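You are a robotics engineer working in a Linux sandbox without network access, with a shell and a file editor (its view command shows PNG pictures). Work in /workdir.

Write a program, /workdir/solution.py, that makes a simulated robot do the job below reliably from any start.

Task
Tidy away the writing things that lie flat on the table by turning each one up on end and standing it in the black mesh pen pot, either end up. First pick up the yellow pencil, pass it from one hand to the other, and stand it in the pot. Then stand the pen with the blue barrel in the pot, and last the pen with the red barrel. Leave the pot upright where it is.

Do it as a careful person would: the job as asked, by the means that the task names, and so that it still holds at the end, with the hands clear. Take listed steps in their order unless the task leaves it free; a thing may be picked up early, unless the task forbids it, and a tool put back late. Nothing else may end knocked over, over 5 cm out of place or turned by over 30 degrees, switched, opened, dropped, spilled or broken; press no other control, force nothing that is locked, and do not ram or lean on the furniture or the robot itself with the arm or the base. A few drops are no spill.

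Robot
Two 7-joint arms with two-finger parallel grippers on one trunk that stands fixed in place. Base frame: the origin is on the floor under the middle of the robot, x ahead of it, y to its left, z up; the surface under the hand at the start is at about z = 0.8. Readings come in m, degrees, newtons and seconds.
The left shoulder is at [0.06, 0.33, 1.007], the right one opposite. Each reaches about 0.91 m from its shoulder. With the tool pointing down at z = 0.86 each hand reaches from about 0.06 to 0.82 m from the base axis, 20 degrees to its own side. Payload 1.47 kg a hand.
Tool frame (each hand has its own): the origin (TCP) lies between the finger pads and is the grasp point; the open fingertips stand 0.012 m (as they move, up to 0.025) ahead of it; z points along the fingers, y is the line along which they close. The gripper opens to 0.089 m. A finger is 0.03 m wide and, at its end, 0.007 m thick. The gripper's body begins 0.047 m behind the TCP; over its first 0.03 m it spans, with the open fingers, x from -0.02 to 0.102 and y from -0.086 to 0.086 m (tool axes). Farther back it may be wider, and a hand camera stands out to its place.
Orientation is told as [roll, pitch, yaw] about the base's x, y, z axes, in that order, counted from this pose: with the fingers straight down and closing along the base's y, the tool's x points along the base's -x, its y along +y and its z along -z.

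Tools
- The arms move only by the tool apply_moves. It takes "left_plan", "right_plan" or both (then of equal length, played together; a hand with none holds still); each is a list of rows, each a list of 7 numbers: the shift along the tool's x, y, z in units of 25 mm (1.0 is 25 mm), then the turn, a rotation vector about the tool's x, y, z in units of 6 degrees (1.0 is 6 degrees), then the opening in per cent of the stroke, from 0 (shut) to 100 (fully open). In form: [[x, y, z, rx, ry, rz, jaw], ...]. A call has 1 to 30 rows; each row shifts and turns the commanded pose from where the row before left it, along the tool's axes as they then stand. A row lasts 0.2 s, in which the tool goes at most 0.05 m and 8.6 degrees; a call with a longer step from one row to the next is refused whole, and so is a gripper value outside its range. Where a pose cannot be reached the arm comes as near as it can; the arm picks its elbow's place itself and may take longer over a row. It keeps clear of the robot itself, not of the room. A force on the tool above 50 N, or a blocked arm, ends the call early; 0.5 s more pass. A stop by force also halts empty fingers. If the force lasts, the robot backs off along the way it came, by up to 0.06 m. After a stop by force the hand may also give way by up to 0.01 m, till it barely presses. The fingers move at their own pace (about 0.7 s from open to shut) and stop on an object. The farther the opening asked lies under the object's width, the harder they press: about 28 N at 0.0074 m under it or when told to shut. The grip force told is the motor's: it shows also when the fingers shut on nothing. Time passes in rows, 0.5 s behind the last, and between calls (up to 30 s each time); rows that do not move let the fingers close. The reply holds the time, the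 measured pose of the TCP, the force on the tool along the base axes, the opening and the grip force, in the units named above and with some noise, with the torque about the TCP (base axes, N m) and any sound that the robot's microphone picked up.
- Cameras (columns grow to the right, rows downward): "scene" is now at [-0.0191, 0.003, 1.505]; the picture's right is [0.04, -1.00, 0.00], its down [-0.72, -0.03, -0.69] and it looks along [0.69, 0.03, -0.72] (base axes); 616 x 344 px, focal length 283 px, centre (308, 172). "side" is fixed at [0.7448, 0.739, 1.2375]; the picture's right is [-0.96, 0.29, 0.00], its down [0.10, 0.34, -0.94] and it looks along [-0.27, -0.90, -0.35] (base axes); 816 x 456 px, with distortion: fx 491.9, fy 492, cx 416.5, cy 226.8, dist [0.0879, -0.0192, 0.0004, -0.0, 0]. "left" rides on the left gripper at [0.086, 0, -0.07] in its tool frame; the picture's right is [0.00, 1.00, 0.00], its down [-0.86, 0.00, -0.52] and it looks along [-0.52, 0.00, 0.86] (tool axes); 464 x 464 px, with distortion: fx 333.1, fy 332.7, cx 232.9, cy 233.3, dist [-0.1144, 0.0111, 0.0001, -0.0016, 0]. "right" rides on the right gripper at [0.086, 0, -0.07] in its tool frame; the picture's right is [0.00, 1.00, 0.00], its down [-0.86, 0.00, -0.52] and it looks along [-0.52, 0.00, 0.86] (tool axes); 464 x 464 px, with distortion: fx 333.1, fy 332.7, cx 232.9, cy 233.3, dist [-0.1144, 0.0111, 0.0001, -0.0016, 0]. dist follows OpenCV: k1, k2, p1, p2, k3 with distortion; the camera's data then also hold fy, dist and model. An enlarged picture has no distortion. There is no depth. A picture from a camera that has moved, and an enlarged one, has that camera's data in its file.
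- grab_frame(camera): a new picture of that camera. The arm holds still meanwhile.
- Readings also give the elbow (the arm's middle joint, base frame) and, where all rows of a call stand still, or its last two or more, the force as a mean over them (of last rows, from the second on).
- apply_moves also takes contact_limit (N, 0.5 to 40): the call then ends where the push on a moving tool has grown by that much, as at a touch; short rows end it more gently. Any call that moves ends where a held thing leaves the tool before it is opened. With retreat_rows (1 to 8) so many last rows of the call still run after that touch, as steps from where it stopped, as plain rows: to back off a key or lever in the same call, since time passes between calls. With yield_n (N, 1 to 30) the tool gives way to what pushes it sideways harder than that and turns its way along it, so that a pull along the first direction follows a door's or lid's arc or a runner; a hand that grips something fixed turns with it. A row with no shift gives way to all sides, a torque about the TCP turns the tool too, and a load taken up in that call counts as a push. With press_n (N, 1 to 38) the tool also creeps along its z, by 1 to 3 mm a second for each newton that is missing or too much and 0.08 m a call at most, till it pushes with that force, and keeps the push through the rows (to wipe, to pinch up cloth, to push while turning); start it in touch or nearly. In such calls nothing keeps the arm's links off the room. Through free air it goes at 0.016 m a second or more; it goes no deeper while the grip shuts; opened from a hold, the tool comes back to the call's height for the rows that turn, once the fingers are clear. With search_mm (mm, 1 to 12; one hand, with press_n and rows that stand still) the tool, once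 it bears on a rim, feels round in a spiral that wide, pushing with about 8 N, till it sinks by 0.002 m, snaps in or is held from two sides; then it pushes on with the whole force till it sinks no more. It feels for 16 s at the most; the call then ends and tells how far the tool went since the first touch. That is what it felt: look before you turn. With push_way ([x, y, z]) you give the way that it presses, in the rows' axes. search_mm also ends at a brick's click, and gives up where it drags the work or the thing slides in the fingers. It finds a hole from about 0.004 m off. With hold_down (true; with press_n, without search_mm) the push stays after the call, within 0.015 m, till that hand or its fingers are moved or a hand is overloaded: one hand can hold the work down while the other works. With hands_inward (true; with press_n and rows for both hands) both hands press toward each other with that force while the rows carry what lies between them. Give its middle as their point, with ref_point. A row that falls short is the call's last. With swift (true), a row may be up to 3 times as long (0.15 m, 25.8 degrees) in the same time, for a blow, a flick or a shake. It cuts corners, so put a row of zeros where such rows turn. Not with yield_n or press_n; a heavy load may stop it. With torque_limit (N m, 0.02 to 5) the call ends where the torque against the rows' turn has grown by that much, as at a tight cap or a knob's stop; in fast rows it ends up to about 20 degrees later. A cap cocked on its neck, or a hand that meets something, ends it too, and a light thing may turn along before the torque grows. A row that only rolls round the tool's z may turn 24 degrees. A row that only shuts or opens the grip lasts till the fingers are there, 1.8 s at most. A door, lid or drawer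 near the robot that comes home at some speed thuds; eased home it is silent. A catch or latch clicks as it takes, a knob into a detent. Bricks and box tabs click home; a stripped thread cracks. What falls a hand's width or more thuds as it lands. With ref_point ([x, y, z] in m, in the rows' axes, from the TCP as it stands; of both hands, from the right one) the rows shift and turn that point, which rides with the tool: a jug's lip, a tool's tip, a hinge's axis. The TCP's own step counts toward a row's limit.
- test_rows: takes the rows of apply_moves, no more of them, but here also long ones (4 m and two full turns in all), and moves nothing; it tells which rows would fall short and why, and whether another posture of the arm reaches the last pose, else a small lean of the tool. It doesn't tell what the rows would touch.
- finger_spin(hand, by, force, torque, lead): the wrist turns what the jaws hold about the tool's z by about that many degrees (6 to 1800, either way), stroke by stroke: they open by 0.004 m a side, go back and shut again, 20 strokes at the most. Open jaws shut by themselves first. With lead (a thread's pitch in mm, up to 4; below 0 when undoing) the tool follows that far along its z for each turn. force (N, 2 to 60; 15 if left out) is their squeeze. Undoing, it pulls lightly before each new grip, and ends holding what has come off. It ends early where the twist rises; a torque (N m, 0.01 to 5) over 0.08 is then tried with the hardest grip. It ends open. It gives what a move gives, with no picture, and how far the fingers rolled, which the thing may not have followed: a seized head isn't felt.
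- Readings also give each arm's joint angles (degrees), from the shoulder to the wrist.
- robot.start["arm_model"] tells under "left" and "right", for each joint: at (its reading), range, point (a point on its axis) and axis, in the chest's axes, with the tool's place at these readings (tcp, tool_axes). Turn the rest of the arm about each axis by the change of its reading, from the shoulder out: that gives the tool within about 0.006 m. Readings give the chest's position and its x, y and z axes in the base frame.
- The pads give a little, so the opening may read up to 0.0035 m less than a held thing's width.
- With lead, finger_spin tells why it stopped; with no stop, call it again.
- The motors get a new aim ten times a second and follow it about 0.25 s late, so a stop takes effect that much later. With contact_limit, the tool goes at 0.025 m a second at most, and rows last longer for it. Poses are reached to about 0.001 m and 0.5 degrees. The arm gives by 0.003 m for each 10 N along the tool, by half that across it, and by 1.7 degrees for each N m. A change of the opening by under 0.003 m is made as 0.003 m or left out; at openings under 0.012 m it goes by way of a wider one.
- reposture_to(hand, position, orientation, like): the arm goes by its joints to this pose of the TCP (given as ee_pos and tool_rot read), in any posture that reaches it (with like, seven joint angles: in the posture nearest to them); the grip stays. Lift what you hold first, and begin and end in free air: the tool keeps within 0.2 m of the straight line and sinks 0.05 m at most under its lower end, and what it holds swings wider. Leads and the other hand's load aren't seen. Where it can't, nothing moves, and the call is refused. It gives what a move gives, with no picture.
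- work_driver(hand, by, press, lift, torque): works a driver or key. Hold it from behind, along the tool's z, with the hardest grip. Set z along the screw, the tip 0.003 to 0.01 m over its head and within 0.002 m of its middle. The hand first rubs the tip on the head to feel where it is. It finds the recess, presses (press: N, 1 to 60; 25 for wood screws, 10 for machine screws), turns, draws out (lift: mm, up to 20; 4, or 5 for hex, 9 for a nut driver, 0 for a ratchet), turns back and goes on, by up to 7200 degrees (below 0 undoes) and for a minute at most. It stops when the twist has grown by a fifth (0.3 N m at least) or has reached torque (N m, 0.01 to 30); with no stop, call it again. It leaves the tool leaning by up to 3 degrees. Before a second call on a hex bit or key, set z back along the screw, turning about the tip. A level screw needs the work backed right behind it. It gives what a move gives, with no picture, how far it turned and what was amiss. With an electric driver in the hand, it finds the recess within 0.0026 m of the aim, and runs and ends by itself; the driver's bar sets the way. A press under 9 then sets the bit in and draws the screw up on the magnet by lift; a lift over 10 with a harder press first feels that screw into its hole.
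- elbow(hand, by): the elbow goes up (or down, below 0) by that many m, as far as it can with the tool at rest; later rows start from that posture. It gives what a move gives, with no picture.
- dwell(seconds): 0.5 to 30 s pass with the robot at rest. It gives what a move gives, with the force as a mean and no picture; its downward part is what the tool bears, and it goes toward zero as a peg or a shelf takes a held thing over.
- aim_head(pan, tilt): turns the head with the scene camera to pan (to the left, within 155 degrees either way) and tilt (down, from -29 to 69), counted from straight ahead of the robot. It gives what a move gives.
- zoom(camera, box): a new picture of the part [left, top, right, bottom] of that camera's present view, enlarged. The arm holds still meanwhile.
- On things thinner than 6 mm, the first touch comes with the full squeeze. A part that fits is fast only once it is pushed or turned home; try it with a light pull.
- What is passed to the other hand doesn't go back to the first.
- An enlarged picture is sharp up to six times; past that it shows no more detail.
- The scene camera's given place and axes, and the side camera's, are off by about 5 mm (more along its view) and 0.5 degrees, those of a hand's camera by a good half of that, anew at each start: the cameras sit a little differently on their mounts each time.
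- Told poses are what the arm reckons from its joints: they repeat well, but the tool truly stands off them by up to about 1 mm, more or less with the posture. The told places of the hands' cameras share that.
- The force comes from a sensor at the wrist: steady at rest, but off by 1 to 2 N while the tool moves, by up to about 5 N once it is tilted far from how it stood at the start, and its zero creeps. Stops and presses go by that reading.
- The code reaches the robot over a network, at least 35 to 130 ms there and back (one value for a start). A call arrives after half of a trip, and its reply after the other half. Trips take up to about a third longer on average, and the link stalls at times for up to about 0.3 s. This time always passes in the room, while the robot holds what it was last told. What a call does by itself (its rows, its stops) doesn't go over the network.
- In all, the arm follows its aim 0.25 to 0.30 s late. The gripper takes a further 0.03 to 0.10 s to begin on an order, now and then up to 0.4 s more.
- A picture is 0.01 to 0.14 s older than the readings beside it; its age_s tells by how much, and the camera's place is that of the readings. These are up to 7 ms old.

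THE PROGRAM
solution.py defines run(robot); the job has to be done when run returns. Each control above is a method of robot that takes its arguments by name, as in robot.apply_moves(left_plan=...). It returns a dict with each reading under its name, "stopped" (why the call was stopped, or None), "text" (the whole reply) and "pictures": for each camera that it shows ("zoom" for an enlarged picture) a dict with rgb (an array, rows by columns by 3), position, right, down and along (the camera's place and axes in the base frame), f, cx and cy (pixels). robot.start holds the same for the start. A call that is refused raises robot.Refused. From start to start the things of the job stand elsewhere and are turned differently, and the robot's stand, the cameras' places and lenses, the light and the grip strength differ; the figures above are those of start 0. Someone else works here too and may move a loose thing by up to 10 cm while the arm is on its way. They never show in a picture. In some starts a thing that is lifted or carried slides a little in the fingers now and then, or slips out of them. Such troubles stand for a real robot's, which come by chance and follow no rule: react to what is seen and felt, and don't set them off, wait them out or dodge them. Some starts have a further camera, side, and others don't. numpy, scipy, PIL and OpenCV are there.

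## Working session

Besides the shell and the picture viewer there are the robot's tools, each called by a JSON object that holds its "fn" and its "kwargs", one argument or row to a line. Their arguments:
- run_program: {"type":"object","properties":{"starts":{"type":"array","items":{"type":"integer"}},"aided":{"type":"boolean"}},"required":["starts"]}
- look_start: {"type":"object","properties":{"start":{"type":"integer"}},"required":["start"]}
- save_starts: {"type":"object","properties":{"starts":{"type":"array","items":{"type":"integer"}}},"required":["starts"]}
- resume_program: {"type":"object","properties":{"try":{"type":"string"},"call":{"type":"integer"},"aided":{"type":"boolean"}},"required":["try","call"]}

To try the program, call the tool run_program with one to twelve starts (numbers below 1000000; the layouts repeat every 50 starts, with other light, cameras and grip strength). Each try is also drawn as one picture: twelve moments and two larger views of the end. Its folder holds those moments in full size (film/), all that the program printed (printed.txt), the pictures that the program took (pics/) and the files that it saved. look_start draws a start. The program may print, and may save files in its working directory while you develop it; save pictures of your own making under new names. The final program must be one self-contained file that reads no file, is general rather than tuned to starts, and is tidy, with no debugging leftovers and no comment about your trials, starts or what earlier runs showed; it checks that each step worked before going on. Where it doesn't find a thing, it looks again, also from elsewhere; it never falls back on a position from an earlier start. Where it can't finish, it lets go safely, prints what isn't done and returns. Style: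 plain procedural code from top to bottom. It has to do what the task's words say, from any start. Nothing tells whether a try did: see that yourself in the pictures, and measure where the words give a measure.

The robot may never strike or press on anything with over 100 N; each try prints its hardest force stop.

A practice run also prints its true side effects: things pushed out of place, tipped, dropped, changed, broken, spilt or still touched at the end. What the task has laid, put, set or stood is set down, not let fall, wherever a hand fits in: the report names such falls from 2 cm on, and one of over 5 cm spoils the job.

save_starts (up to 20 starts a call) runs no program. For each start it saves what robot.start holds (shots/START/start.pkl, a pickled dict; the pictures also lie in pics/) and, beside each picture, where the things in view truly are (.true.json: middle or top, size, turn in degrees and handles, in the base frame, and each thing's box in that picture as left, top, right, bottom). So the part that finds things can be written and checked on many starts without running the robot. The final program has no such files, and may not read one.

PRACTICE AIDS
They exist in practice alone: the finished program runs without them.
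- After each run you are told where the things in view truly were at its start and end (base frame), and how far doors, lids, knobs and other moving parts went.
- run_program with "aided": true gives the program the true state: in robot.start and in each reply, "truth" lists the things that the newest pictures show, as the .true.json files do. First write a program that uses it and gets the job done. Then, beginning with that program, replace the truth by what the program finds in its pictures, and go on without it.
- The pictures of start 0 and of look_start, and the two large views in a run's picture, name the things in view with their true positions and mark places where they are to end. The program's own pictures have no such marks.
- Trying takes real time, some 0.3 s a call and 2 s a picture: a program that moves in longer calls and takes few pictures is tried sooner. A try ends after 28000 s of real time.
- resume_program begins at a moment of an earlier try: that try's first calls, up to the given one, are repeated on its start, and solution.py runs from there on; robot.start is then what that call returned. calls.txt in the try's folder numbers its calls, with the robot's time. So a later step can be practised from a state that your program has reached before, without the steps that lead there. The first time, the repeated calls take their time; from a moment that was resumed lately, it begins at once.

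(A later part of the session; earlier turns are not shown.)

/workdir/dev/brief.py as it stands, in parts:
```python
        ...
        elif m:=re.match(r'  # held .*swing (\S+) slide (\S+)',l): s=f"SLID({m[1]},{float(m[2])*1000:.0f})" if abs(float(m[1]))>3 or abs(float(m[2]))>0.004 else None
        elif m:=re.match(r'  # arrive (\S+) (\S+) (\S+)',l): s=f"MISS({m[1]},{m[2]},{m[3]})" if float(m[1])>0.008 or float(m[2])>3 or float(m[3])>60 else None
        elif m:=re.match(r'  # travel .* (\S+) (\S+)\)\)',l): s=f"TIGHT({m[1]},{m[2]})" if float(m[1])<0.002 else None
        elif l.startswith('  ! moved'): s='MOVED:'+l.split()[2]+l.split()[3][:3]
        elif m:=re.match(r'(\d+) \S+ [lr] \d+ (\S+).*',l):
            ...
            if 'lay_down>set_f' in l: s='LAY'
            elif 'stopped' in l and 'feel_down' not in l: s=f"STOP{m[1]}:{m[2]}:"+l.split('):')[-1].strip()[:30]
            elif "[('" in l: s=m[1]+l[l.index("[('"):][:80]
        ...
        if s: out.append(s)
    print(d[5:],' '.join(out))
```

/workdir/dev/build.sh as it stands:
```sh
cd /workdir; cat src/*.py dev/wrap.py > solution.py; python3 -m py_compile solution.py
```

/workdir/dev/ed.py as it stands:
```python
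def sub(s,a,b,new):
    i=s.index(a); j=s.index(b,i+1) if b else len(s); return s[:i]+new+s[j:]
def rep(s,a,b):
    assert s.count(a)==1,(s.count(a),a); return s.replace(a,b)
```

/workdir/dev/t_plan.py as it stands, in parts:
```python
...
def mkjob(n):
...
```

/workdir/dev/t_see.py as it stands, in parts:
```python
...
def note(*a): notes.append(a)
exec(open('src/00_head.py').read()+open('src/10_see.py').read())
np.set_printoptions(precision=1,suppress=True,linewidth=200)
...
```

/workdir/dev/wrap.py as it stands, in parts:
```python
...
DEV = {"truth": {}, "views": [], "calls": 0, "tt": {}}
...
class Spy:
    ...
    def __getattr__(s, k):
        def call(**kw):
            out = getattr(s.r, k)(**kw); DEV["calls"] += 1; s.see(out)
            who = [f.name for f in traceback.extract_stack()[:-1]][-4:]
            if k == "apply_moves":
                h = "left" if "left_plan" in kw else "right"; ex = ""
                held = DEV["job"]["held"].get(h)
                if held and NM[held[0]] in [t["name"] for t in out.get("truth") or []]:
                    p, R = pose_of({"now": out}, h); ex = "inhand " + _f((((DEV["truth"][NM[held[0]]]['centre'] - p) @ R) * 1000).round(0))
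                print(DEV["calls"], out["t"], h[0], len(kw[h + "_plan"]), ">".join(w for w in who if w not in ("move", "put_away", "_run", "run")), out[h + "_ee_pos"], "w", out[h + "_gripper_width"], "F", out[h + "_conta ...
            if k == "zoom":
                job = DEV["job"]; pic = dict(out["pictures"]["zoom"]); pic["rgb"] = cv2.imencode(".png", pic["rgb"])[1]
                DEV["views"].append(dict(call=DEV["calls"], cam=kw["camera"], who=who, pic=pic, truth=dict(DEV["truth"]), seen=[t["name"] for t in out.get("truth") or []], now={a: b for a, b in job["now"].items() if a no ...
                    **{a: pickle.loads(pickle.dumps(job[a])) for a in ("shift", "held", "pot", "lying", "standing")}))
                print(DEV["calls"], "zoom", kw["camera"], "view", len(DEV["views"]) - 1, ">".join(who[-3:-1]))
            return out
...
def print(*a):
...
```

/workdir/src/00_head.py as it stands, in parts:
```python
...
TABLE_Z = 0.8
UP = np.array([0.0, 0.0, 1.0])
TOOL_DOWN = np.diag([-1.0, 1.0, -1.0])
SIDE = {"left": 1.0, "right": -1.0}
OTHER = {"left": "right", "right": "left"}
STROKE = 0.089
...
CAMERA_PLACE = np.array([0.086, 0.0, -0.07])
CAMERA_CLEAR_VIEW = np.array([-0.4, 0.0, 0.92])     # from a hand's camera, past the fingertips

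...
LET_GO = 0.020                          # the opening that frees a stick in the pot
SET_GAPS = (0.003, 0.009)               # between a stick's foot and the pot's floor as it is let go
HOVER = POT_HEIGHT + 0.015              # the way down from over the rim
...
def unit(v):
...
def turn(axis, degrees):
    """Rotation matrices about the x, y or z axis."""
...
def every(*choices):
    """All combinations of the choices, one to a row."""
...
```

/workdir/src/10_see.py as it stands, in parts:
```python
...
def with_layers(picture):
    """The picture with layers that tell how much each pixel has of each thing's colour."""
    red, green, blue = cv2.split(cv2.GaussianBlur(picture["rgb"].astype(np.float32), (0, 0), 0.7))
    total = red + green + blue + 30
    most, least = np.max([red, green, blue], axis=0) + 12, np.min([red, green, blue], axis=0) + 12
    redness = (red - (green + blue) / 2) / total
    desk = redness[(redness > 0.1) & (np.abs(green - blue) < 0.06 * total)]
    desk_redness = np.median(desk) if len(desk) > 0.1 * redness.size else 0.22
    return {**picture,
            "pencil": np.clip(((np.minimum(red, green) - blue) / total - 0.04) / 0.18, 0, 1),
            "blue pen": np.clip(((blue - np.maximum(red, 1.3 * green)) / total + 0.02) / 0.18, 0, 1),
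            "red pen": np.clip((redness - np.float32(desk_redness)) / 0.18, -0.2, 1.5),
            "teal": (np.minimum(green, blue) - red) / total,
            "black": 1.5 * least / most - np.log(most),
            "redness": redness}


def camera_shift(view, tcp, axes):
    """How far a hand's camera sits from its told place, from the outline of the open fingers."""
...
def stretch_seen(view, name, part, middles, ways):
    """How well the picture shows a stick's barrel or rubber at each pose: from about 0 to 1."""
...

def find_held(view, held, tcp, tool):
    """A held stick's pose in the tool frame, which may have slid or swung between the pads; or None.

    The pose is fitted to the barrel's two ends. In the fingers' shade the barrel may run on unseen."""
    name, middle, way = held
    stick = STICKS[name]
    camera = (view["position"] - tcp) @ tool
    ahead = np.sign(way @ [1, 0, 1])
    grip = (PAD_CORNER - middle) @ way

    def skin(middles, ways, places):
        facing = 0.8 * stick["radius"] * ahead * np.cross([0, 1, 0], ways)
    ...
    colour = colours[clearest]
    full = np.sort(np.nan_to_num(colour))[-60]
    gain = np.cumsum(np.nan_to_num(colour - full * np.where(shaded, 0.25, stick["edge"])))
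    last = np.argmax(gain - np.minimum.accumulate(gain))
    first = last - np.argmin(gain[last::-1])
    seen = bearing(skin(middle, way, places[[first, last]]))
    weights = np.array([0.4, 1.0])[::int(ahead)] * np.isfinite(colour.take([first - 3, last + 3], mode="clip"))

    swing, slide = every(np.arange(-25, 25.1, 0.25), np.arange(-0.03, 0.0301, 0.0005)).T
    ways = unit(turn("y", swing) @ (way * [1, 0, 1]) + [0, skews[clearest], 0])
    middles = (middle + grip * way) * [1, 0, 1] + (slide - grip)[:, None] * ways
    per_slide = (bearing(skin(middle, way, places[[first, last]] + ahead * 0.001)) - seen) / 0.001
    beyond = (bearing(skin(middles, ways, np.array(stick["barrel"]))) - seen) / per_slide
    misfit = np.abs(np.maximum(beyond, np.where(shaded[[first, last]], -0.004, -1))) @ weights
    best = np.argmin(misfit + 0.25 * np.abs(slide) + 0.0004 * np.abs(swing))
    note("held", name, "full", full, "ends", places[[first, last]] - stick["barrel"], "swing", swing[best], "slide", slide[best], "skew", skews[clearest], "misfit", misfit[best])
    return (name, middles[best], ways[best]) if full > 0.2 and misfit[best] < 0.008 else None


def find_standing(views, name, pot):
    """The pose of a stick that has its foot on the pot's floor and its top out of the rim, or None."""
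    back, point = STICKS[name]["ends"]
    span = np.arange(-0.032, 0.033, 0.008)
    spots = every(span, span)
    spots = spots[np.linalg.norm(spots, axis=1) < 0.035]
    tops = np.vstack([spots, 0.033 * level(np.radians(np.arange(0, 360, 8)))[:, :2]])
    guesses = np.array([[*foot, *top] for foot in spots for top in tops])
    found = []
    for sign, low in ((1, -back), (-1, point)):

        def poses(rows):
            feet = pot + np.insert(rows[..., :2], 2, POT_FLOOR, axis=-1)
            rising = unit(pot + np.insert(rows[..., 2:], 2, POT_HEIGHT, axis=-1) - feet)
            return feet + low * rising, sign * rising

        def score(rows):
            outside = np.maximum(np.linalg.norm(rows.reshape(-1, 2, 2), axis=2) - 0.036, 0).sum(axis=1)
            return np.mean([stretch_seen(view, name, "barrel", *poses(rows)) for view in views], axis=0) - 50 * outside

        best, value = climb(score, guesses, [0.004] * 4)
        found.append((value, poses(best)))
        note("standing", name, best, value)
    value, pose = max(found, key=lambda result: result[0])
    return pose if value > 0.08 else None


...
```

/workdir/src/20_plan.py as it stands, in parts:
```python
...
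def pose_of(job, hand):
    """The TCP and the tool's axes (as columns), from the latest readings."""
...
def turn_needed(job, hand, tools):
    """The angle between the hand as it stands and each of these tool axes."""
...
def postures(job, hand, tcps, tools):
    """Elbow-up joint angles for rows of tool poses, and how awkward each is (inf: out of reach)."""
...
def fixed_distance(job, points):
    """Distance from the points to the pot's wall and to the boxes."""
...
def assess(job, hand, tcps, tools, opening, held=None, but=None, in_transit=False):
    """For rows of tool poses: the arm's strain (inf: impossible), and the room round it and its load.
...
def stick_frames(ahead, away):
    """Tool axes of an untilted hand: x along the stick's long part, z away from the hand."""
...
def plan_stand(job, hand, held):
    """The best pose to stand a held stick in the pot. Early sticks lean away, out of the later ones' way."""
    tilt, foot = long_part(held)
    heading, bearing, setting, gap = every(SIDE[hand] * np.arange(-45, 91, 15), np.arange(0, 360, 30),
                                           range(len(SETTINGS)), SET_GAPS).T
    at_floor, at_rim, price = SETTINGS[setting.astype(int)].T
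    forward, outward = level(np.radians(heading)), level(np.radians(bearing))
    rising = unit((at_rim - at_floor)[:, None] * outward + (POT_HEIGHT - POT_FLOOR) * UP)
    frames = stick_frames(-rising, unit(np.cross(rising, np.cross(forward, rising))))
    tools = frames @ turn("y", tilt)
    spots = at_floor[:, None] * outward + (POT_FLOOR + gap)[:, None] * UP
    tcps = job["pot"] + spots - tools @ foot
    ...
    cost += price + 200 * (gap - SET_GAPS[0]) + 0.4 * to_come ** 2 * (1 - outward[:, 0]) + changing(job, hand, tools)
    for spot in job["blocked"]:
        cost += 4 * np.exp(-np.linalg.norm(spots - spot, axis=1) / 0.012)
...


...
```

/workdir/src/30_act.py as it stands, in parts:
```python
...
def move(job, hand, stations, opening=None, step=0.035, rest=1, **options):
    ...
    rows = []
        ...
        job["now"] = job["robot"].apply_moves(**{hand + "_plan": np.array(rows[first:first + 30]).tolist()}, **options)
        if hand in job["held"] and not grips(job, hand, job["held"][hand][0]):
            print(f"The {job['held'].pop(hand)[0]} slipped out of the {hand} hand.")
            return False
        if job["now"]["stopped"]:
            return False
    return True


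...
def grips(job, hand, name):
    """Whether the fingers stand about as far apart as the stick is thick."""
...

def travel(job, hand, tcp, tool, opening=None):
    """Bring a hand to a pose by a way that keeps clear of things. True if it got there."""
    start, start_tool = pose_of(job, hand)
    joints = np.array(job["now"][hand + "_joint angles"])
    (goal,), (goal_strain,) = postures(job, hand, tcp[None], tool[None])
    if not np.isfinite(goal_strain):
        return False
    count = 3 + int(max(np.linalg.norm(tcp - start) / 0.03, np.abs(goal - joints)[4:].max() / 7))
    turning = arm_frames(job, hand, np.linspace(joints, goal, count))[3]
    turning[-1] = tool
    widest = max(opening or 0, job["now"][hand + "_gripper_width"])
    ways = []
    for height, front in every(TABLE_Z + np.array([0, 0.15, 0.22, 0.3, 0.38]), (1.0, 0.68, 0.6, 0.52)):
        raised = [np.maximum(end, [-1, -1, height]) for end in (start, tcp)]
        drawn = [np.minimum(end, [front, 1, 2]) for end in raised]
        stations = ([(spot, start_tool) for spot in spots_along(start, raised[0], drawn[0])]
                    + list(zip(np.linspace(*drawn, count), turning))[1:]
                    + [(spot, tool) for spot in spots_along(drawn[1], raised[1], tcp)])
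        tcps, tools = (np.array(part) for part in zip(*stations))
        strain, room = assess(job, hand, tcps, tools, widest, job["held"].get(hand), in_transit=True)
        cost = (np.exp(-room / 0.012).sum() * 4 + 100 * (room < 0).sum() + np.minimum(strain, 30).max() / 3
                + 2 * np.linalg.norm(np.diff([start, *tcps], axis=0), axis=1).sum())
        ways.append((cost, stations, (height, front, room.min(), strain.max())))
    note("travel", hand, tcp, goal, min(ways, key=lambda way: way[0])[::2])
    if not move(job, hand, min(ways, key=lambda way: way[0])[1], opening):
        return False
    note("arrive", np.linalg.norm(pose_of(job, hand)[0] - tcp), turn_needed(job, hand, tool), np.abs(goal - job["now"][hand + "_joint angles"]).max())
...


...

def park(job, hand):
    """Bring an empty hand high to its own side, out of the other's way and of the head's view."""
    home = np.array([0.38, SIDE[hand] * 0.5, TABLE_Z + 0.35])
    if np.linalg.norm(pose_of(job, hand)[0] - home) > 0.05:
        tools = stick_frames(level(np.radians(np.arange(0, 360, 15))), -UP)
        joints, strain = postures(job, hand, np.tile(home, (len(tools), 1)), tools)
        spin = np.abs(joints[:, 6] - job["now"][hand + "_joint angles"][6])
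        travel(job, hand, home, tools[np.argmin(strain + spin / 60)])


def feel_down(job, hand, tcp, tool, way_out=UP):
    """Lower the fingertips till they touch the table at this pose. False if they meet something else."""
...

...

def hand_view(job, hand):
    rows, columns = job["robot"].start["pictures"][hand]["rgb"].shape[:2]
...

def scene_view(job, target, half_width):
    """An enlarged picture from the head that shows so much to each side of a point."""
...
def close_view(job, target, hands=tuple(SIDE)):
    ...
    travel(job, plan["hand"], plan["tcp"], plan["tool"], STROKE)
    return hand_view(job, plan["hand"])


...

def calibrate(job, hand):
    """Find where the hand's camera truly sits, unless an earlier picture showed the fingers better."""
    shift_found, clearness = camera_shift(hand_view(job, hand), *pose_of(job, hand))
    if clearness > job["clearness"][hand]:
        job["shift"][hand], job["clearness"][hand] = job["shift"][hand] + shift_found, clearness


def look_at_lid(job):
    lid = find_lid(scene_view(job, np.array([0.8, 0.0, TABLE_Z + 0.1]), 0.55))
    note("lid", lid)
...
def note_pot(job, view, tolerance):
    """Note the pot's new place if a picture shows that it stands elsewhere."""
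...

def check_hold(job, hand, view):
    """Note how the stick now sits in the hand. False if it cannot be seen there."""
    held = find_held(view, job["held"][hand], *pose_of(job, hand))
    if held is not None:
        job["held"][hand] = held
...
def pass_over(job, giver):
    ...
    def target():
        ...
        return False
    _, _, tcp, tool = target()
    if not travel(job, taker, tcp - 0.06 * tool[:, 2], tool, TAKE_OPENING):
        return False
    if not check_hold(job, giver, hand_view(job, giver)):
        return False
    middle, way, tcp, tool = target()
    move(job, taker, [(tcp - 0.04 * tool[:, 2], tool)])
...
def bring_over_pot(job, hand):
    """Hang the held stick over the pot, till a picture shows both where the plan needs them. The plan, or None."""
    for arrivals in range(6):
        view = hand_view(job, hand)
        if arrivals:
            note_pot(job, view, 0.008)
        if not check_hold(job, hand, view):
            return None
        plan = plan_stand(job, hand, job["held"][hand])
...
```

View /workdir/dev/g.png

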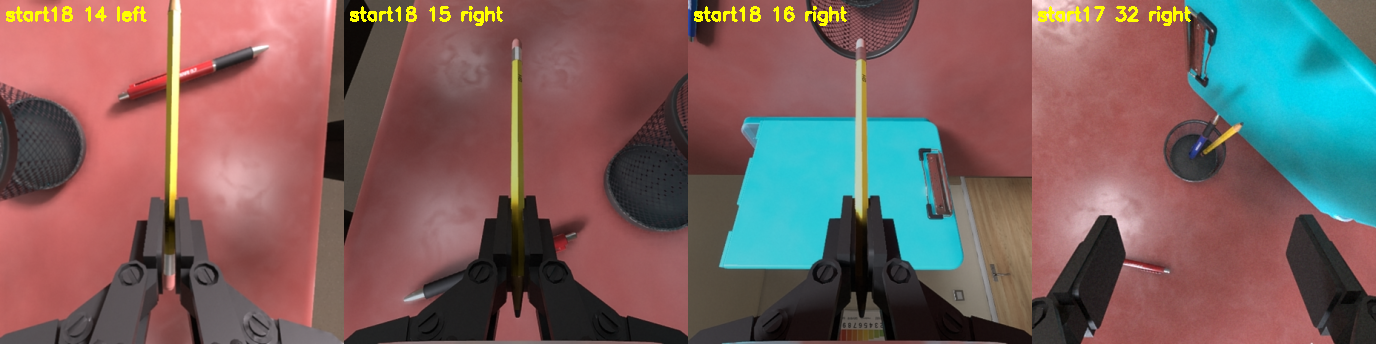

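```bash
cd /workdir && python3 - <<'EOF'
import sys; sys.path.insert(0,'dev')
from ed import *
s=open('src/00_head.py').read()
s=rep(s,"SET_GAPS = (0.003, 0.009) ","SET_GAPS = (0.005, 0.010) ")
open('src/00_head.py','w').write(s)

s=open('src/10_see.py').read()
s=rep(s,'''    return {**picture,
            "pencil": np.clip(((np.minimum(red, green) - blue) / total - 0.04) / 0.18, 0, 1),''','''    yellowness = (np.minimum(red, green) - blue) / total
    return {**picture,
            "pencil": np.clip((yellowness - 0.04) / 0.18, 0, 1),''')
s=rep(s,'np.clip((redness - np.float32(desk_redness)) / 0.18, -0.2, 1.5)','np.clip((redness - np.float32(desk_redness) - 3 * np.maximum(yellowness - 0.05, 0)) / 0.18, -0.2, 1.5)')
s=rep(s,"return pose if value > 0.08 else None","return pose if value > 0.22 else None")
s=rep(s,'def find_held(view, held, tcp, tool):','def find_held(view, held, tcp, tool, side_view=None):')
s=rep(s,'''    The pose is fitted to the barrel's two ends. In the fingers' shade the barrel may run on unseen."""''',
'''    The pose is fitted to the barrel's two ends in the hand's own picture; in the fingers' shade the
    barrel may run on unseen. A picture from the side tells a swing from a slide."""''')
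s=rep(s,'''    best = np.argmin(misfit + 0.25 * np.abs(slide) + 0.0004 * np.abs(swing))
''','''    cost = misfit + 0.25 * np.abs(slide) + 0.0004 * np.abs(swing)
    likely = np.arange(len(swings)) * len(slides) + cost.reshape(len(swings), -1).argmin(axis=1)
    if side_view is not None:
        offsets = np.linspace(-0.006, 0.006, 13)[:, None, None] * np.cross([0, 1, 0], ways[likely])
        cost[likely] -= 0.1 * np.max([stretch_seen(side_view, name, "barrel", tcp + shifted @ tool.T, ways[likely] @ tool.T)
                                      for shifted in middles[likely] + offsets], axis=0)
    best = likely[cost[likely].argmin()]
''')
s=rep(s,'''    swing, slide = every(np.arange(-25, 25.1, 0.25), np.arange(-0.03, 0.0301, 0.0005)).T
''','''    swings, slides = np.arange(-30, 30.1, 0.25), np.arange(-0.03, 0.0301, 0.0005)
    swing, slide = every(swings, slides).T
''')
s=rep(s,'"misfit", misfit[best])','"misfit", misfit[best], "cost", cost[best])')
open('src/10_see.py','w').write(s)

s=open('src/20_plan.py').read()
s=rep(s,'''    for spot in job["blocked"]:''','''    cost += 3 * (fixed_distance(job, job["pot"] + 0.06 * outward + 0.15 * UP) < 0)
    for spot in job["blocked"]:''')
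open('src/20_plan.py','w').write(s)

s=open('src/30_act.py').read()
s=rep(s,'''def travel(job, hand, tcp, tool, opening=None):
    """Bring''','''def travel(job, hand, tcp, tool, opening=None):
    """Bring a hand to a pose, starting from a good posture. True if it got there."""
    return unwind(job, hand) and route(job, hand, tcp, tool, opening)


def unwind(job, hand):
    """If the shoulder has worked round toward its stop, take up the planned posture again in free air.

    False if the hand lost its load meanwhile."""
    tcp, tool = pose_of(job, hand)
    free = np.array([np.clip(tcp[0], 0.45, 0.52), tcp[1], max(tcp[2], TABLE_Z + 0.28)])
    (planned, like), _ = postures(job, hand, np.array([tcp, free]), np.array([tool, tool]))
    loaded = hand in job["held"]
    if not -120 < job["now"][hand + "_joint angles"][0] - planned[0] < 60 and route(job, hand, free, tool):
        orientation = Rotation.from_matrix(tool @ TOOL_DOWN).as_euler("xyz", degrees=True)
        try:
            job["now"] = job["robot"].reposture_to(hand=hand, position=free.tolist(),
                                                   orientation=orientation.tolist(), like=like.tolist())
        except job["robot"].Refused as refusal:
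            print(f"The {hand} arm keeps its posture: {refusal}")
        lost_load(job, hand)
    return loaded == (hand in job["held"])


def route(job, hand, tcp, tool, opening=None):
    """Bring''')
s=rep(s,'''        if hand in job["held"] and not grips(job, hand, job["held"][hand][0]):
            print(f"The {job['held'].pop(hand)[0]} slipped out of the {hand} hand.")
            return False
        if job["now"]["stopped"]:
''','''        if lost_load(job, hand) or job["now"]["stopped"]:
''')
s=rep(s,'''def travel(''','''def lost_load(job, hand):
    """Whether a stick has just slipped out of this hand, which is then noted as empty."""
    lost = hand in job["held"] and not grips(job, hand, job["held"][hand][0])
    if lost:
        print(f"The {job['held'].pop(hand)[0]} slipped out of the {hand} hand.")
    return lost


def travel(''')
s=sub(s,'def park','def feel_down','''def park(job, hand):
    """Bring an empty hand high to its own side, out of the way, with its camera on the air over the pot."""
    home = np.array([0.52, SIDE[hand] * 0.48, TABLE_Z + 0.42])
    sight = unit(np.minimum(job["pot"], [0.85, 1, 1]) + (HOVER + 0.07) * UP - home)
    tool = stick_frames(unit(np.cross(sight, np.cross(UP, sight))), sight) @ turn("y", CAMERA_TILT)
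    tcp = home - tool @ CAMERA_PLACE
    if np.linalg.norm(pose_of(job, hand)[0] - tcp) > 0.02 or turn_needed(job, hand, tool) > 3:
        travel(job, hand, tcp, tool, STROKE)


''')
s=sub(s,'def hand_view','def scene_view','''def hand_view(job, hand, share=1.0):
    """A picture from a hand's camera: the middle of its view, so large a share of its width."""
    half = np.array(job["robot"].start["pictures"][hand]["rgb"].shape[1::-1]) / 2
    box = [int(edge) for edge in (*(half - share * half), *(half + share * half))]
    view = with_layers(job["robot"].zoom(camera=hand, box=box)["pictures"]["zoom"])
    view["position"] = view["position"] + pose_of(job, hand)[1] @ job["shift"][hand]
    return view


''')
s=sub(s,'def check_hold','    if held is not None','''def check_hold(job, hand, view, side_view=None):
    """Note how the stick now sits in the hand. False if it cannot be seen there."""
    held = find_held(view, job["held"][hand], *pose_of(job, hand), side_view)
''')
s=rep(s,'''    _, _, tcp, tool = target()''','''    middle, way, tcp, tool = target()''')
s=rep(s,'''    if not check_hold(job, giver, hand_view(job, giver)):''','''    if not check_hold(job, giver, hand_view(job, giver), scene_view(job, middle, 0.14)):''')
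s=rep(s,'''    for arrivals in range(6):
        view = hand_view(job, hand)
        if arrivals:
            note_pot(job, view, 0.008)
        if not check_hold(job, hand, view):''','''    for arrivals in range(6):
        view, side_view = hand_view(job, hand), None
        if arrivals:
            side_view = hand_view(job, OTHER[hand], 0.4)
            note_pot(job, view, 0.008)
        if not check_hold(job, hand, view, side_view):''')
open('src/30_act.py','w').write(s)
s=open('src/00_head.py').read()
s=rep(s,"CAMERA_CLEAR_VIEW =","CAMERA_TILT = 31\nCAMERA_CLEAR_VIEW =")
open('src/00_head.py','w').write(s)
s=open('dev/wrap.py').read()
s=rep(s,'''            if k == "zoom":''','''            if k == "reposture_to": print("  # REPOSTURE", kw["hand"], np.round(DEV["job"]["now"][kw["hand"] + "_joint angles"]), np.round(out[kw["hand"] + "_joint angles"]), out["t"], out["stopped"])
            if k == "zoom":''')
open('dev/wrap.py','w').write(s)
s=open('dev/brief.py').read()
s=rep(s,"        elif l.startswith('  ! moved')","        elif 'REPOSTURE' in l: s='REPO'\n        elif l.startswith('  ! moved')")
s=rep(s,"float(m[3])>60","float(m[3])>100")
s=rep(s,"""f"STOP{m[1]}:{m[2]}:"+l.split('):')[-1].strip()[:30]""","""f"STOP{m[1]}:{m[2].split('>')[0]}:"+l.split('):')[-1].strip()[:14]""")
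s=rep(s,"' '.join(out))","' '.join(out).replace('|The pencil slipped out of the ','|slipP ').replace('All three stand in the pot.','OK')[:700])")
open('dev/brief.py','w').write(s)
EOF
OMP_NUM_THREADS=1 python3 dev/t_stand.py 01; cat dev/t_lying.py | head -30; python3 - <<'EOF'
import sys; sys.path.insert(0,'dev')
from t_plan import *
job=mkjob(0)
for hand in SIDE:
  for pot in ([2,0,.8],[0.55,0,.8],[0.8,0.1,.8]):
    home = np.array([0.52, SIDE[hand] * 0.48, TABLE_Z + 0.42])
    sight = unit(np.minimum(pot, [0.85, 1, 1]) + (HOVER + 0.07) * UP - home)
    tool = stick_frames(unit(np.cross(sight, np.cross(UP, sight))), sight) @ turn("y", CAMERA_TILT)
    tcp = home - tool @ CAMERA_PLACE
    print(hand,tcp,tool[:,2],*postures(job,hand,tcp[None],tool[None]))
EOF
```

```text
pencil true 62 [(0.29, '010_start9', 74, 26), (0.34, '012_start10', 31, 7), (0.35, '012_start10', 17, 7), (0.45, '010_start9', 88, 2), (0.48, '010_start9', 96, 4)] med 0.73 
   errs [26, 20, 14, 12, 10, 9, 8, 8, 7, 7, 6, 6] 
   false 11 [(0.0, '012_start21', 16), (0.0, '012_start21', 24), (0.0, '012_start21', 31), (0.0, '012_start21', 38)]
blue pen true 36 [(0.34, '012_start10', 31, 15), (0.49, '012_start10', 54, 3), (0.56, '012_start12', 29, 3), (0.58, '011_start14', 41, 4), (0.6, '012_start12', 37, 3)] med 0.72 
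   errs [20, 20, 15, 12, 5, 5, 4, 4, 4, 4, 4, 4] 
   false 37 [(0.02, '010_start9', 58), (0.03, '010_start9', 17), (0.03, '010_start9', 65), (0.11, '011_start30', 18)]
red pen true 15 [(0.53, '011_start30', 37, 2), (0.55, '011_start27', 41, 5), (0.57, '010_start9', 96, 9), (0.62, '011_start14', 41, 8), (0.62, '012_start21', 67, 7)] med 0.71 
   errs [9, 8, 7, 7, 6, 5, 5, 4, 4, 3, 3, 3] 
   false 58 [(0.09, '011_start8', 27), (0.09, '012_start15', 39), (0.09, '012_start18', 19), (0.1, '010_start8', 17)]
import sys; sys.path.insert(0,'dev')
from lib import *
from multiprocessing import Pool
def one(d):
  run=d.split('/')[-1]; V=load(run); out=[]
  for i,v in enumerate(V):
    if not any(w in v['who'] for w in ('locate','pick_up')): continue
    view=view_of(v)
    for name in STICKS:
      if name in v['standing']: continue
      t=v['truth'].get(NM[name]); NOTES.clear(); r=find_lying(view,name)
      val=NOTES[-1][3] if NOTES else 0; e=None; inview=False
      if t and t['centre'][2]<0.81:
        w=level(np.radians(np.float64(t['yaw']))); inview=NM[name] in v['seen'] and np.isfinite(sample(view,name,stick_points(name,np.array(t['centre']),w))).all()
        if NOTES:
          b=NOTES[-1][2]; dd=(b[:2]-t['centre'][:2])*1000; e=np.array([dd@w[:2],dd@[-w[1],w[0]],(np.degrees(b[2])-t['yaw']+180)%360-180]).round(1)
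      ok=e is not None and abs(e[0])<7 and abs(e[1])<5 and abs(e[2])<4
      out.append((run,i,v['cam'],name,round(float(val),2),e,ok,inview,r is not None))
  return out
if __name__=='__main__':
  ds=[d for p in sys.argv[1:] for d in sorted(glob.glob('runs/'+p+'*'))]
  R=[x for o in Pool(2).map(one,ds) for x in o]
  for name in STICKS:
    for cam in ('scene','hand'):
      g=[x for x in R if x[3]==name and x[6] and x[7] and (x[2]=='scene')==(cam=='scene')]
      if g: print(name,cam,len(g),'score pct',np.percentile([x[4] for x in g],[0,10,50]).round(2),'abs err 50/95',np.percentile(np.abs([x[5] for x in g]),[50,95],axis=0).round(1).tolist())
  for x in R:
    if (not x[6] and x[4]>0.35) or (x[7] and not x[8] and x[2]!='scene'): print(*x)
left [0.5667 0.4121 1.1458] [ 0.5598 -0.8142  0.154 ] [[ -27.9822    5.9625  -11.4394  120.6303   95.2717   99.8249 -125.6936]] [1.0219]
left [0.5248 0.4032 1.1401] [ 0.0622 -0.9946  0.0831] [[ -40.7681   22.7474    1.4932   96.1172   75.0684  123.1436 -121.5961]] [0.0411]
left [0.5653 0.4186 1.1395] [ 0.5915 -0.8027  0.0757] [[ -26.9542    3.8974  -12.8048  120.9919   92.379    95.7009 -124.5704]] [0.8013]
right [ 0.5667 -0.4121  1.1458] [0.5598 0.8142 0.154 ] [[ -28.0211    6.0178  -11.4014  120.5786   95.2634   99.855  -125.6946]] [1.0212]
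right [ 0.5248 -0.4032  1.1401] [0.0622 0.9946 0.0831] [[ -40.801    22.8106    1.55     96.0483   75.0563  123.1493 -121.5843]] [0.0409]
right [ 0.5569 -0.4036  1.1486] [0.4271 0.8846 0.1873] [[ -32.3826   11.0218   -7.5511  115.2562   91.8007  108.4898 -124.7309]] [0.7604]
```

```bash
cd /workdir && python3 - <<'EOF'
import sys; sys.path.insert(0,'dev')
from t_plan import *
job=mkjob(0)
hand='left'
for hm in ([0.52,0.48,1.22],[0.56,0.55,1.16],[0.6,0.52,1.16]):
  for pot in ([0.55,0,.8],[0.8,0.1,.8]):
    home = np.array(hm)
    sight = unit(np.minimum(pot, [0.85, 1, 1]) + (HOVER + 0.07) * UP - home)
    tool = stick_frames(unit(np.cross(sight, np.cross(sight, UP))), sight) @ turn("y", CAMERA_TILT)
    tcp = home - tool @ CAMERA_PLACE
    print(hm,tcp,tool[:,2],postures(job,hand,tcp[None],tool[None])[0].round(),assess(job,hand,tcp[None],tool[None],STROKE))
EOF
grep -h "# camera" runs/012*/log.txt | awk '{print $NF}' | paste - - - - | tr '\n' '|'
```

```text
[0.52, 0.48, 1.22] [0.5269 0.37   1.2077] [ 0.0338 -0.5402 -0.8409] [[-11.   8. -13.  73.  34. 109.  78.]] (array([0.]), array([0.2106]))
[0.52, 0.48, 1.22] [0.5853 0.3914 1.2069] [ 0.3173 -0.4306 -0.8449] [[ -7.   3. -14.  82.  32.  86. 106.]] (array([0.]), array([0.2122]))
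[0.56, 0.55, 1.16] [0.558  0.4392 1.1639] [-0.012  -0.6581 -0.7528] [[-29.  24.  -2.  60.  39. 115.  69.]] (array([0.]), array([0.1176]))
[0.56, 0.55, 1.16] [0.6122 0.4522 1.1614] [ 0.3016 -0.5655 -0.7676] [[-23.  15.  -8.  75.  42.  91.  88.]] (array([0.]), array([0.1188]))
[0.6, 0.52, 1.16] [0.5894 0.4096 1.1622] [-0.0619 -0.6436 -0.7629] [[-28.  32.   4.  47.  37. 117.  73.]] (array([0.0292]), array([0.1379]))
[0.6, 0.52, 1.16] [0.6477 0.4199 1.1581] [ 0.2657 -0.5579 -0.7862] [[-20.  21.  -4.  67.  40.  91.  92.]] (array([0.]), array([0.1392]))
0.8509	0.755	0.8116	0.5472|0.8906	0.7723	0.7466	0.7299|0.6673	0.8171	0.7198	0.5557|0.7364	0.8067	0.6284	0.6324|0.8127	0.6608	0.6995	0.5989|0.7633	0.6729	0.7358	0.5848|0.8521	0.7879	0.8135	0.7011|0.7262	0.7907	0.7842	0.51|0.8439	0.7626	0.8291	0.7258|0.8659	0.7732	0.7145	0.6603|
```

View /workdir/start0/pics/000_scene.png

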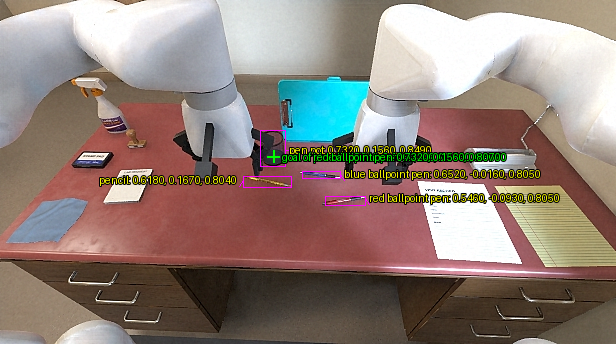

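```bash
cd /workdir && python3 - <<'EOF'
import sys; sys.path.insert(0,'dev')
from ed import *
s=open('src/30_act.py').read()
s=rep(s,"np.array([0.52, SIDE[hand] * 0.48, TABLE_Z + 0.42])","np.array([0.56, SIDE[hand] * 0.55, TABLE_Z + 0.36])")
s=rep(s,"np.cross(sight, np.cross(UP, sight))","np.cross(sight, np.cross(sight, UP))")
s=rep(s,'''        calibrate(job, hand)
        park(job, hand)
        calibrate(job, hand)
''','''        calibrate(job, hand)
        park(job, hand)
''')
s=rep(s,'''    return hand_view(job, plan["hand"])
''','''    calibrate(job, plan["hand"])
    return hand_view(job, plan["hand"])
''')
s=sub(s,'def calibrate','def look_at_lid','''def calibrate(job, hand):
    """Find where an open hand's camera truly sits, unless an earlier picture has shown the fingers clearly."""
    if job["clearness"][hand] < 0.6:
        shift_found, clearness = camera_shift(hand_view(job, hand), *pose_of(job, hand))
        if clearness > job["clearness"][hand]:
            job["shift"][hand], job["clearness"][hand] = job["shift"][hand] + shift_found, clearness


''')
open('src/30_act.py','w').write(s)
EOF
bash dev/build.sh
```

```text
(no output)
```

{"fn": "run_program", "kwargs": {
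  "starts": [13,15,17,18,21],
  "aided": true
}}

```text
start 13: the program ran to its end; ended at 286 s after 126 calls; force stops 0; side effects: none; picture: runs/013_start13/film.png
truly, at the start (base frame, m): pencil middle [0.6, 0.386, 0.804], turned -60.0 degrees; pen pot middle [0.795, 0.088, 0.849], turned -33.0 degrees; blue ballpoint pen middle [0.627, -0.134, 0.805], turned -176.0 degrees; red ballpoint pen middle [0.603, 0.045, 0.805], turned 124.0 degrees; screen cloth middle [0.492, 0.84, 0.801], its own corners [[0.412, 0.915, 0.801], [0.419, 0.77, 0.801], [0.564, 0.77, 0.801], [0.557, 0.914, 0.801]], 100% lying open; red pen button middle [0.642, -0.013, 0.805], slid to -0.0 (shut 0.0, open 0.005)
truly, at the end (base frame, m): pencil middle [0.808, 0.061, 0.888], turned -68.0 degrees; pen pot middle [0.795, 0.088, 0.849], turned -33.0 degrees; blue ballpoint pen middle [0.821, 0.1, 0.878], turned -14.0 degrees; red ballpoint pen middle [0.784, 0.086, 0.862], turned 21.0 degrees; visit form middle [0.545, -0.392, 0.8], its own corners [[0.409, -0.279, 0.8], [0.402, -0.495, 0.801], [0.681, -0.505, 0.8], [0.688, -0.289, 0.8]], 100% lying open; lab request pad middle [0.657, 0.665, 0.805], turned -84.0 degrees; lined note sheet middle [0.54, -0.652, 0.8], its own corners [[0.395, -0.552, 0.801], [0.406, -0.767, 0.8], [0.685, -0.753, 0.8], [0.674, -0.537, 0.8]], 100% lying open; charging dock middle [0.795, -0.6, 0.823], turned -90.0 degrees
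truly, parts that move: red pen button slides from 0 (shut) to 5 (open) mm: -0 at the start, -0 to -0 on the way, -0 at the end; blue pen button slides from 0 (shut) to 5 (open) mm: -0 at the start, -0 to -0 on the way, -0 at the end; teal clipboard latch turns from 0 (shut) to 30 (open) degrees: -0 at the start, -0 to -0 on the way, -0 at the end; teal clipboard lid turns from 0 (shut) to 110 (open) degrees: 91.1 at the start, 91.1 to 91.1 on the way, 91.1 at the end; teal clipboard clip turns from 0 (shut) to 50 (open) degrees: -0 at the start, -0 to -0 on the way, -0 at the end; black pen button slides from 0 (shut) to 5 (open) mm: -0 at the start, -0 to -0 on the way, -0 at the end; teal clipboard pen flap turns from 0 (shut) to 91 (open) degrees: -0 at the start, -0 to -0 on the way, -0 at the end; left top drawer slides from 0 (shut) to 420 (open) mm: 0 at the start, 0 to 0 on the way, 0 at the end
All three stand in the pot.

start 15: the program ran to its end; ended at 278 s after 124 calls; force stops 0; side effects: none; picture: runs/013_start15/film.png
truly, at the start (base frame, m): pencil middle [0.719, 0.264, 0.804], turned -87.0 degrees; pen pot middle [0.774, 0.061, 0.849], turned 117.0 degrees; blue ballpoint pen middle [0.804, -0.171, 0.805], turned -150.0 degrees; red ballpoint pen middle [0.606, -0.105, 0.805], turned -44.0 degrees
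truly, at the end (base frame, m): pencil middle [0.786, 0.033, 0.888], turned -71.0 degrees; pen pot middle [0.774, 0.061, 0.849], turned 118.0 degrees; blue ballpoint pen middle [0.803, 0.061, 0.878], turned -24.0 degrees; red ballpoint pen middle [0.744, 0.06, 0.869], turned 16.0 degrees; visit form middle [0.545, -0.492, 0.8], its own corners [[0.409, -0.379, 0.8], [0.402, -0.595, 0.801], [0.681, -0.605, 0.8], [0.688, -0.389, 0.8]], 100% lying open; lab request pad middle [0.657, 0.565, 0.805], turned -84.0 degrees
truly, parts that move: teal clipboard latch turns from 0 (shut) to 30 (open) degrees: -0 at the start, -0 to -0 on the way, -0 at the end; teal clipboard clip turns from 0 (shut) to 50 (open) degrees: -0 at the start, -0 to -0 on the way, -0 at the end; teal clipboard lid turns from 0 (shut) to 110 (open) degrees: 91.1 at the start, 91.1 to 91.1 on the way, 91.1 at the end; red pen button slides from 0 (shut) to 5 (open) mm: -0 at the start, -0 to -0 on the way, -0 at the end; black pen button slides from 0 (shut) to 5 (open) mm: -0 at the start, -0 to -0 on the way, -0 at the end; blue pen button slides from 0 (shut) to 5 (open) mm: -0 at the start, -0 to 0.3 on the way, -0 at the end; left top drawer slides from 0 (shut) to 420 (open) mm: 0 at the start, 0 to 0 on the way, 0 at the end; ink pad lid turns from 0 (shut) to 115 (open) degrees: -0 at the start, -0 to -0 on the way, -0 at the end
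All three stand in the pot.

start 17: the program ran to its end; ended at 311 s after 139 calls; force stops 0; side effects: none; picture: runs/013_start17/film.png
truly, at the start (base frame, m): pencil middle [0.571, 0.361, 0.804], turned -37.0 degrees; pen pot middle [0.734, 0.09, 0.849], turned 40.0 degrees; blue ballpoint pen middle [0.672, -0.034, 0.805], turned -164.0 degrees; red ballpoint pen middle [0.498, -0.042, 0.805], turned 130.0 degrees; red pen button middle [0.544, -0.094, 0.805], slid to -0.0 (shut 0.0, open 0.005)
truly, at the end (base frame, m): pencil middle [0.74, 0.061, 0.887], turned 94.0 degrees; pen pot middle [0.735, 0.091, 0.849], turned 40.0 degrees; blue ballpoint pen middle [0.75, 0.118, 0.878], turned 42.0 degrees; red ballpoint pen middle [0.707, 0.1, 0.869], turned -10.0 degrees; visit form middle [0.495, -0.392, 0.8], its own corners [[0.359, -0.279, 0.8], [0.352, -0.495, 0.801], [0.631, -0.505, 0.8], [0.638, -0.289, 0.8]], 100% lying open; lab request pad middle [0.604, 0.665, 0.805], turned -84.0 degrees; charging dock middle [0.745, -0.6, 0.823], turned -90.0 degrees; red pen button middle [0.702, 0.102, 0.938], slid to -0.0 (shut 0.0, open 0.005); teal clipboard clip middle [0.81, 0.147, 0.941], turned to -0.0 degrees (shut 0.0, open 50.0); lined note sheet middle [0.49, -0.652, 0.8], its own corners [[0.345, -0.552, 0.801], [0.356, -0.767, 0.8], [0.635, -0.753, 0.8], [0.624, -0.537, 0.8]], 100% lying open
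truly, parts that move: red pen button slides from 0 (shut) to 5 (open) mm: -0 at the start, -0 to -0 on the way, -0 at the end; teal clipboard clip turns from 0 (shut) to 50 (open) degrees: -0 at the start, -0 to -0 on the way, -0 at the end; teal clipboard latch turns from 0 (shut) to 30 (open) degrees: -0 at the start, -0 to -0 on the way, -0 at the end; teal clipboard lid turns from 0 (shut) to 110 (open) degrees: 91.1 at the start, 91.1 to 91.1 on the way, 91.1 at the end; black pen button slides from 0 (shut) to 5 (open) mm: -0 at the start, -0 to -0 on the way, -0 at the end; teal clipboard pen flap turns from 0 (shut) to 91 (open) degrees: -0 at the start, -0 to -0 on the way, -0 at the end; blue pen button slides from 0 (shut) to 5 (open) mm: -0 at the start, -0 to -0 on the way, -0 at the end; left top drawer slides from 0 (shut) to 420 (open) mm: 0 at the start, 0 to 0 on the way, 0 at the end
All three stand in the pot.

start 18: the program ran to its end; ended at 266 s after 124 calls; force stops 0; side effects: none; picture: runs/013_start18/film.png
truly, at the start (base frame, m): pencil middle [0.807, 0.253, 0.804], turned 6.0 degrees; pen pot middle [0.601, -0.005, 0.849], turned 113.0 degrees; blue ballpoint pen middle [0.621, -0.179, 0.805], turned 144.0 degrees; red ballpoint pen middle [0.458, -0.071, 0.805], turned -162.0 degrees; lab request pad middle [0.522, 0.615, 0.805], turned -84.0 degrees; screen cloth middle [0.442, 0.79, 0.801], its own corners [[0.362, 0.865, 0.801], [0.369, 0.72, 0.801], [0.514, 0.72, 0.801], [0.507, 0.864, 0.801]], 100% lying open
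truly, at the end (base frame, m): pencil middle [0.631, -0.009, 0.888], turned -2.0 degrees; pen pot middle [0.601, -0.005, 0.849], turned 113.0 degrees; blue ballpoint pen middle [0.605, 0.012, 0.87], turned 86.0 degrees; red ballpoint pen middle [0.574, 0.009, 0.878], turned 158.0 degrees; visit form middle [0.495, -0.442, 0.8], its own corners [[0.359, -0.329, 0.8], [0.352, -0.545, 0.801], [0.631, -0.555, 0.8], [0.638, -0.339, 0.8]], 100% lying open; lab request pad middle [0.522, 0.615, 0.805], turned -84.0 degrees; charging dock middle [0.745, -0.65, 0.823], turned -90.0 degrees; rubber stamp middle [0.727, 0.685, 0.839], turned -82.0 degrees
truly, parts that move: teal clipboard latch turns from 0 (shut) to 30 (open) degrees: -0 at the start, -0 to -0 on the way, -0 at the end; blue pen button slides from 0 (shut) to 5 (open) mm: -0 at the start, -0 to -0 on the way, -0 at the end; red pen button slides from 0 (shut) to 5 (open) mm: -0 at the start, -0 to -0 on the way, -0 at the end; teal clipboard lid turns from 0 (shut) to 110 (open) degrees: 91.1 at the start, 91.1 to 91.1 on the way, 91.1 at the end; teal clipboard clip turns from 0 (shut) to 50 (open) degrees: -0 at the start, -0 to -0 on the way, -0 at the end; black pen button slides from 0 (shut) to 5 (open) mm: -0 at the start, -0 to -0 on the way, -0 at the end; teal clipboard pen flap turns from 0 (shut) to 91 (open) degrees: -0 at the start, -0 to -0 on the way, -0 at the end
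All three stand in the pot.

start 21: the program ran to its end; ended at 242 s after 116 calls; force stops 0; side effects: none; picture: runs/013_start21/film.png
truly, at the start (base frame, m): pencil middle [0.634, 0.161, 0.804], turned -34.0 degrees; pen pot middle [0.714, 0.022, 0.849], turned -104.0 degrees; blue ballpoint pen middle [0.539, -0.117, 0.805], turned 61.0 degrees; red ballpoint pen middle [0.436, -0.026, 0.805], turned 112.0 degrees; red pen button middle [0.463, -0.09, 0.805], slid to -0.0 (shut 0.0, open 0.005); blue pen button middle [0.507, -0.179, 0.805], slid to -0.0 (shut 0.0, open 0.005); visit form middle [0.495, -0.392, 0.8], its own corners [[0.359, -0.279, 0.8], [0.352, -0.495, 0.801], [0.631, -0.505, 0.8], [0.638, -0.289, 0.8]], 100% lying open
truly, at the end (base frame, m): pencil middle [0.73, 0.018, 0.876], turned -11.0 degrees; pen pot middle [0.714, 0.022, 0.849], turned -104.0 degrees; blue ballpoint pen middle [0.718, 0.032, 0.859], turned 172.0 degrees; red ballpoint pen middle [0.715, 0.009, 0.86], turned 176.0 degrees; visit form middle [0.495, -0.392, 0.8], its own corners [[0.359, -0.279, 0.8], [0.352, -0.495, 0.801], [0.631, -0.505, 0.8], [0.638, -0.289, 0.8]], 100% lying open; charging dock middle [0.745, -0.6, 0.823], turned -90.0 degrees; lab request pad middle [0.475, 0.629, 0.805], turned -84.0 degrees; lined note sheet middle [0.49, -0.652, 0.8], its own corners [[0.345, -0.552, 0.801], [0.356, -0.767, 0.8], [0.635, -0.753, 0.8], [0.624, -0.537, 0.8]], 100% lying open; teal clipboard clip middle [0.81, 0.147, 0.941], turned to -0.0 degrees (shut 0.0, open 50.0); rubber stamp middle [0.68, 0.699, 0.839], turned -82.0 degrees
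truly, parts that move: red pen button slides from 0 (shut) to 5 (open) mm: -0 at the start, -0 to -0 on the way, -0 at the end; blue pen button slides from 0 (shut) to 5 (open) mm: -0 at the start, -0 to -0 on the way, -0 at the end; teal clipboard clip turns from 0 (shut) to 50 (open) degrees: -0 at the start, -0 to -0 on the way, -0 at the end; teal clipboard latch turns from 0 (shut) to 30 (open) degrees: -0 at the start, -0 to -0 on the way, -0 at the end; teal clipboard lid turns from 0 (shut) to 110 (open) degrees: 91.1 at the start, 91.1 to 91.1 on the way, 91.1 at the end; black pen button slides from 0 (shut) to 5 (open) mm: -0 at the start, -0 to -0 on the way, -0 at the end; teal clipboard pen flap turns from 0 (shut) to 91 (open) degrees: -0 at the start, -0 to -0 on the way, -0 at the end
All three stand in the pot.
```

```bash
cd /workdir && python3 dev/brief.py 013; grep -h REPOS runs/013*/log.txt | cut -c1-150; grep -h "# held.*cost -" runs/013*/log.txt | awk '{print $NF}' | tr '\n' ' '
```

```text
013_start13 P:gripL2 P:gripL1 MOVED:pencil[0. P:gripL1 P:gripL1 pass1 st3 st2 rel6 B:gripL2 B:gripL1 st5 st4 rel24 R:gripR1 R:gripR0 st6 st5 st5 rel6 |OK
013_start15 P:gripL2 P:gripL0 pass1 st2 st1 rel10 B:gripR4 B:gripR3 SLID(-17.25,0) st7 st5 st5 rel19 R:gripR1 R:gripR0 st5 SLID(-12.25,2) st3 st3 rel9 |OK
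013_start17 P:gripL1 P:gripL0 MOVED:pencil[0. P:gripL1 P:gripL0 P:gripL0 pass1 SLID(-3.5,0) st2 st1 rel7 B:gripL2 B:gripL1 st6 st5 rel19 R:gripR1 R:gripR0 st6 st5 st4 rel12 |OK
013_start18 P:gripL2 P:gripL1 MOVED:pencil[0. P:gripL1 P:gripL1 pass3 st1 st0 rel6 B:gripR2 B:gripR1 st5 st4 rel16 R:gripL1 R:gripL0 st6 st6 rel21 |OK
013_start21 P:gripL3 P:gripL2 pass2 st2 st0 rel10 B:gripR1 B:gripR0 st4 st3 rel7 R:gripR1 R:gripR0 st7 st6 rel12 |OK
-0.0517 -0.0649 -0.0879 -0.0745 -0.0702 -0.0604 -0.0699 -0.0862 -0.0868 -0.0613 -0.0697 -0.06 -0.0593 -0.0874 -0.0688 -0.0683 -0.054 -0.0676 -0.0733 -0.0918 -0.0617 -0.0551 -0.0609 -0.0681 
```

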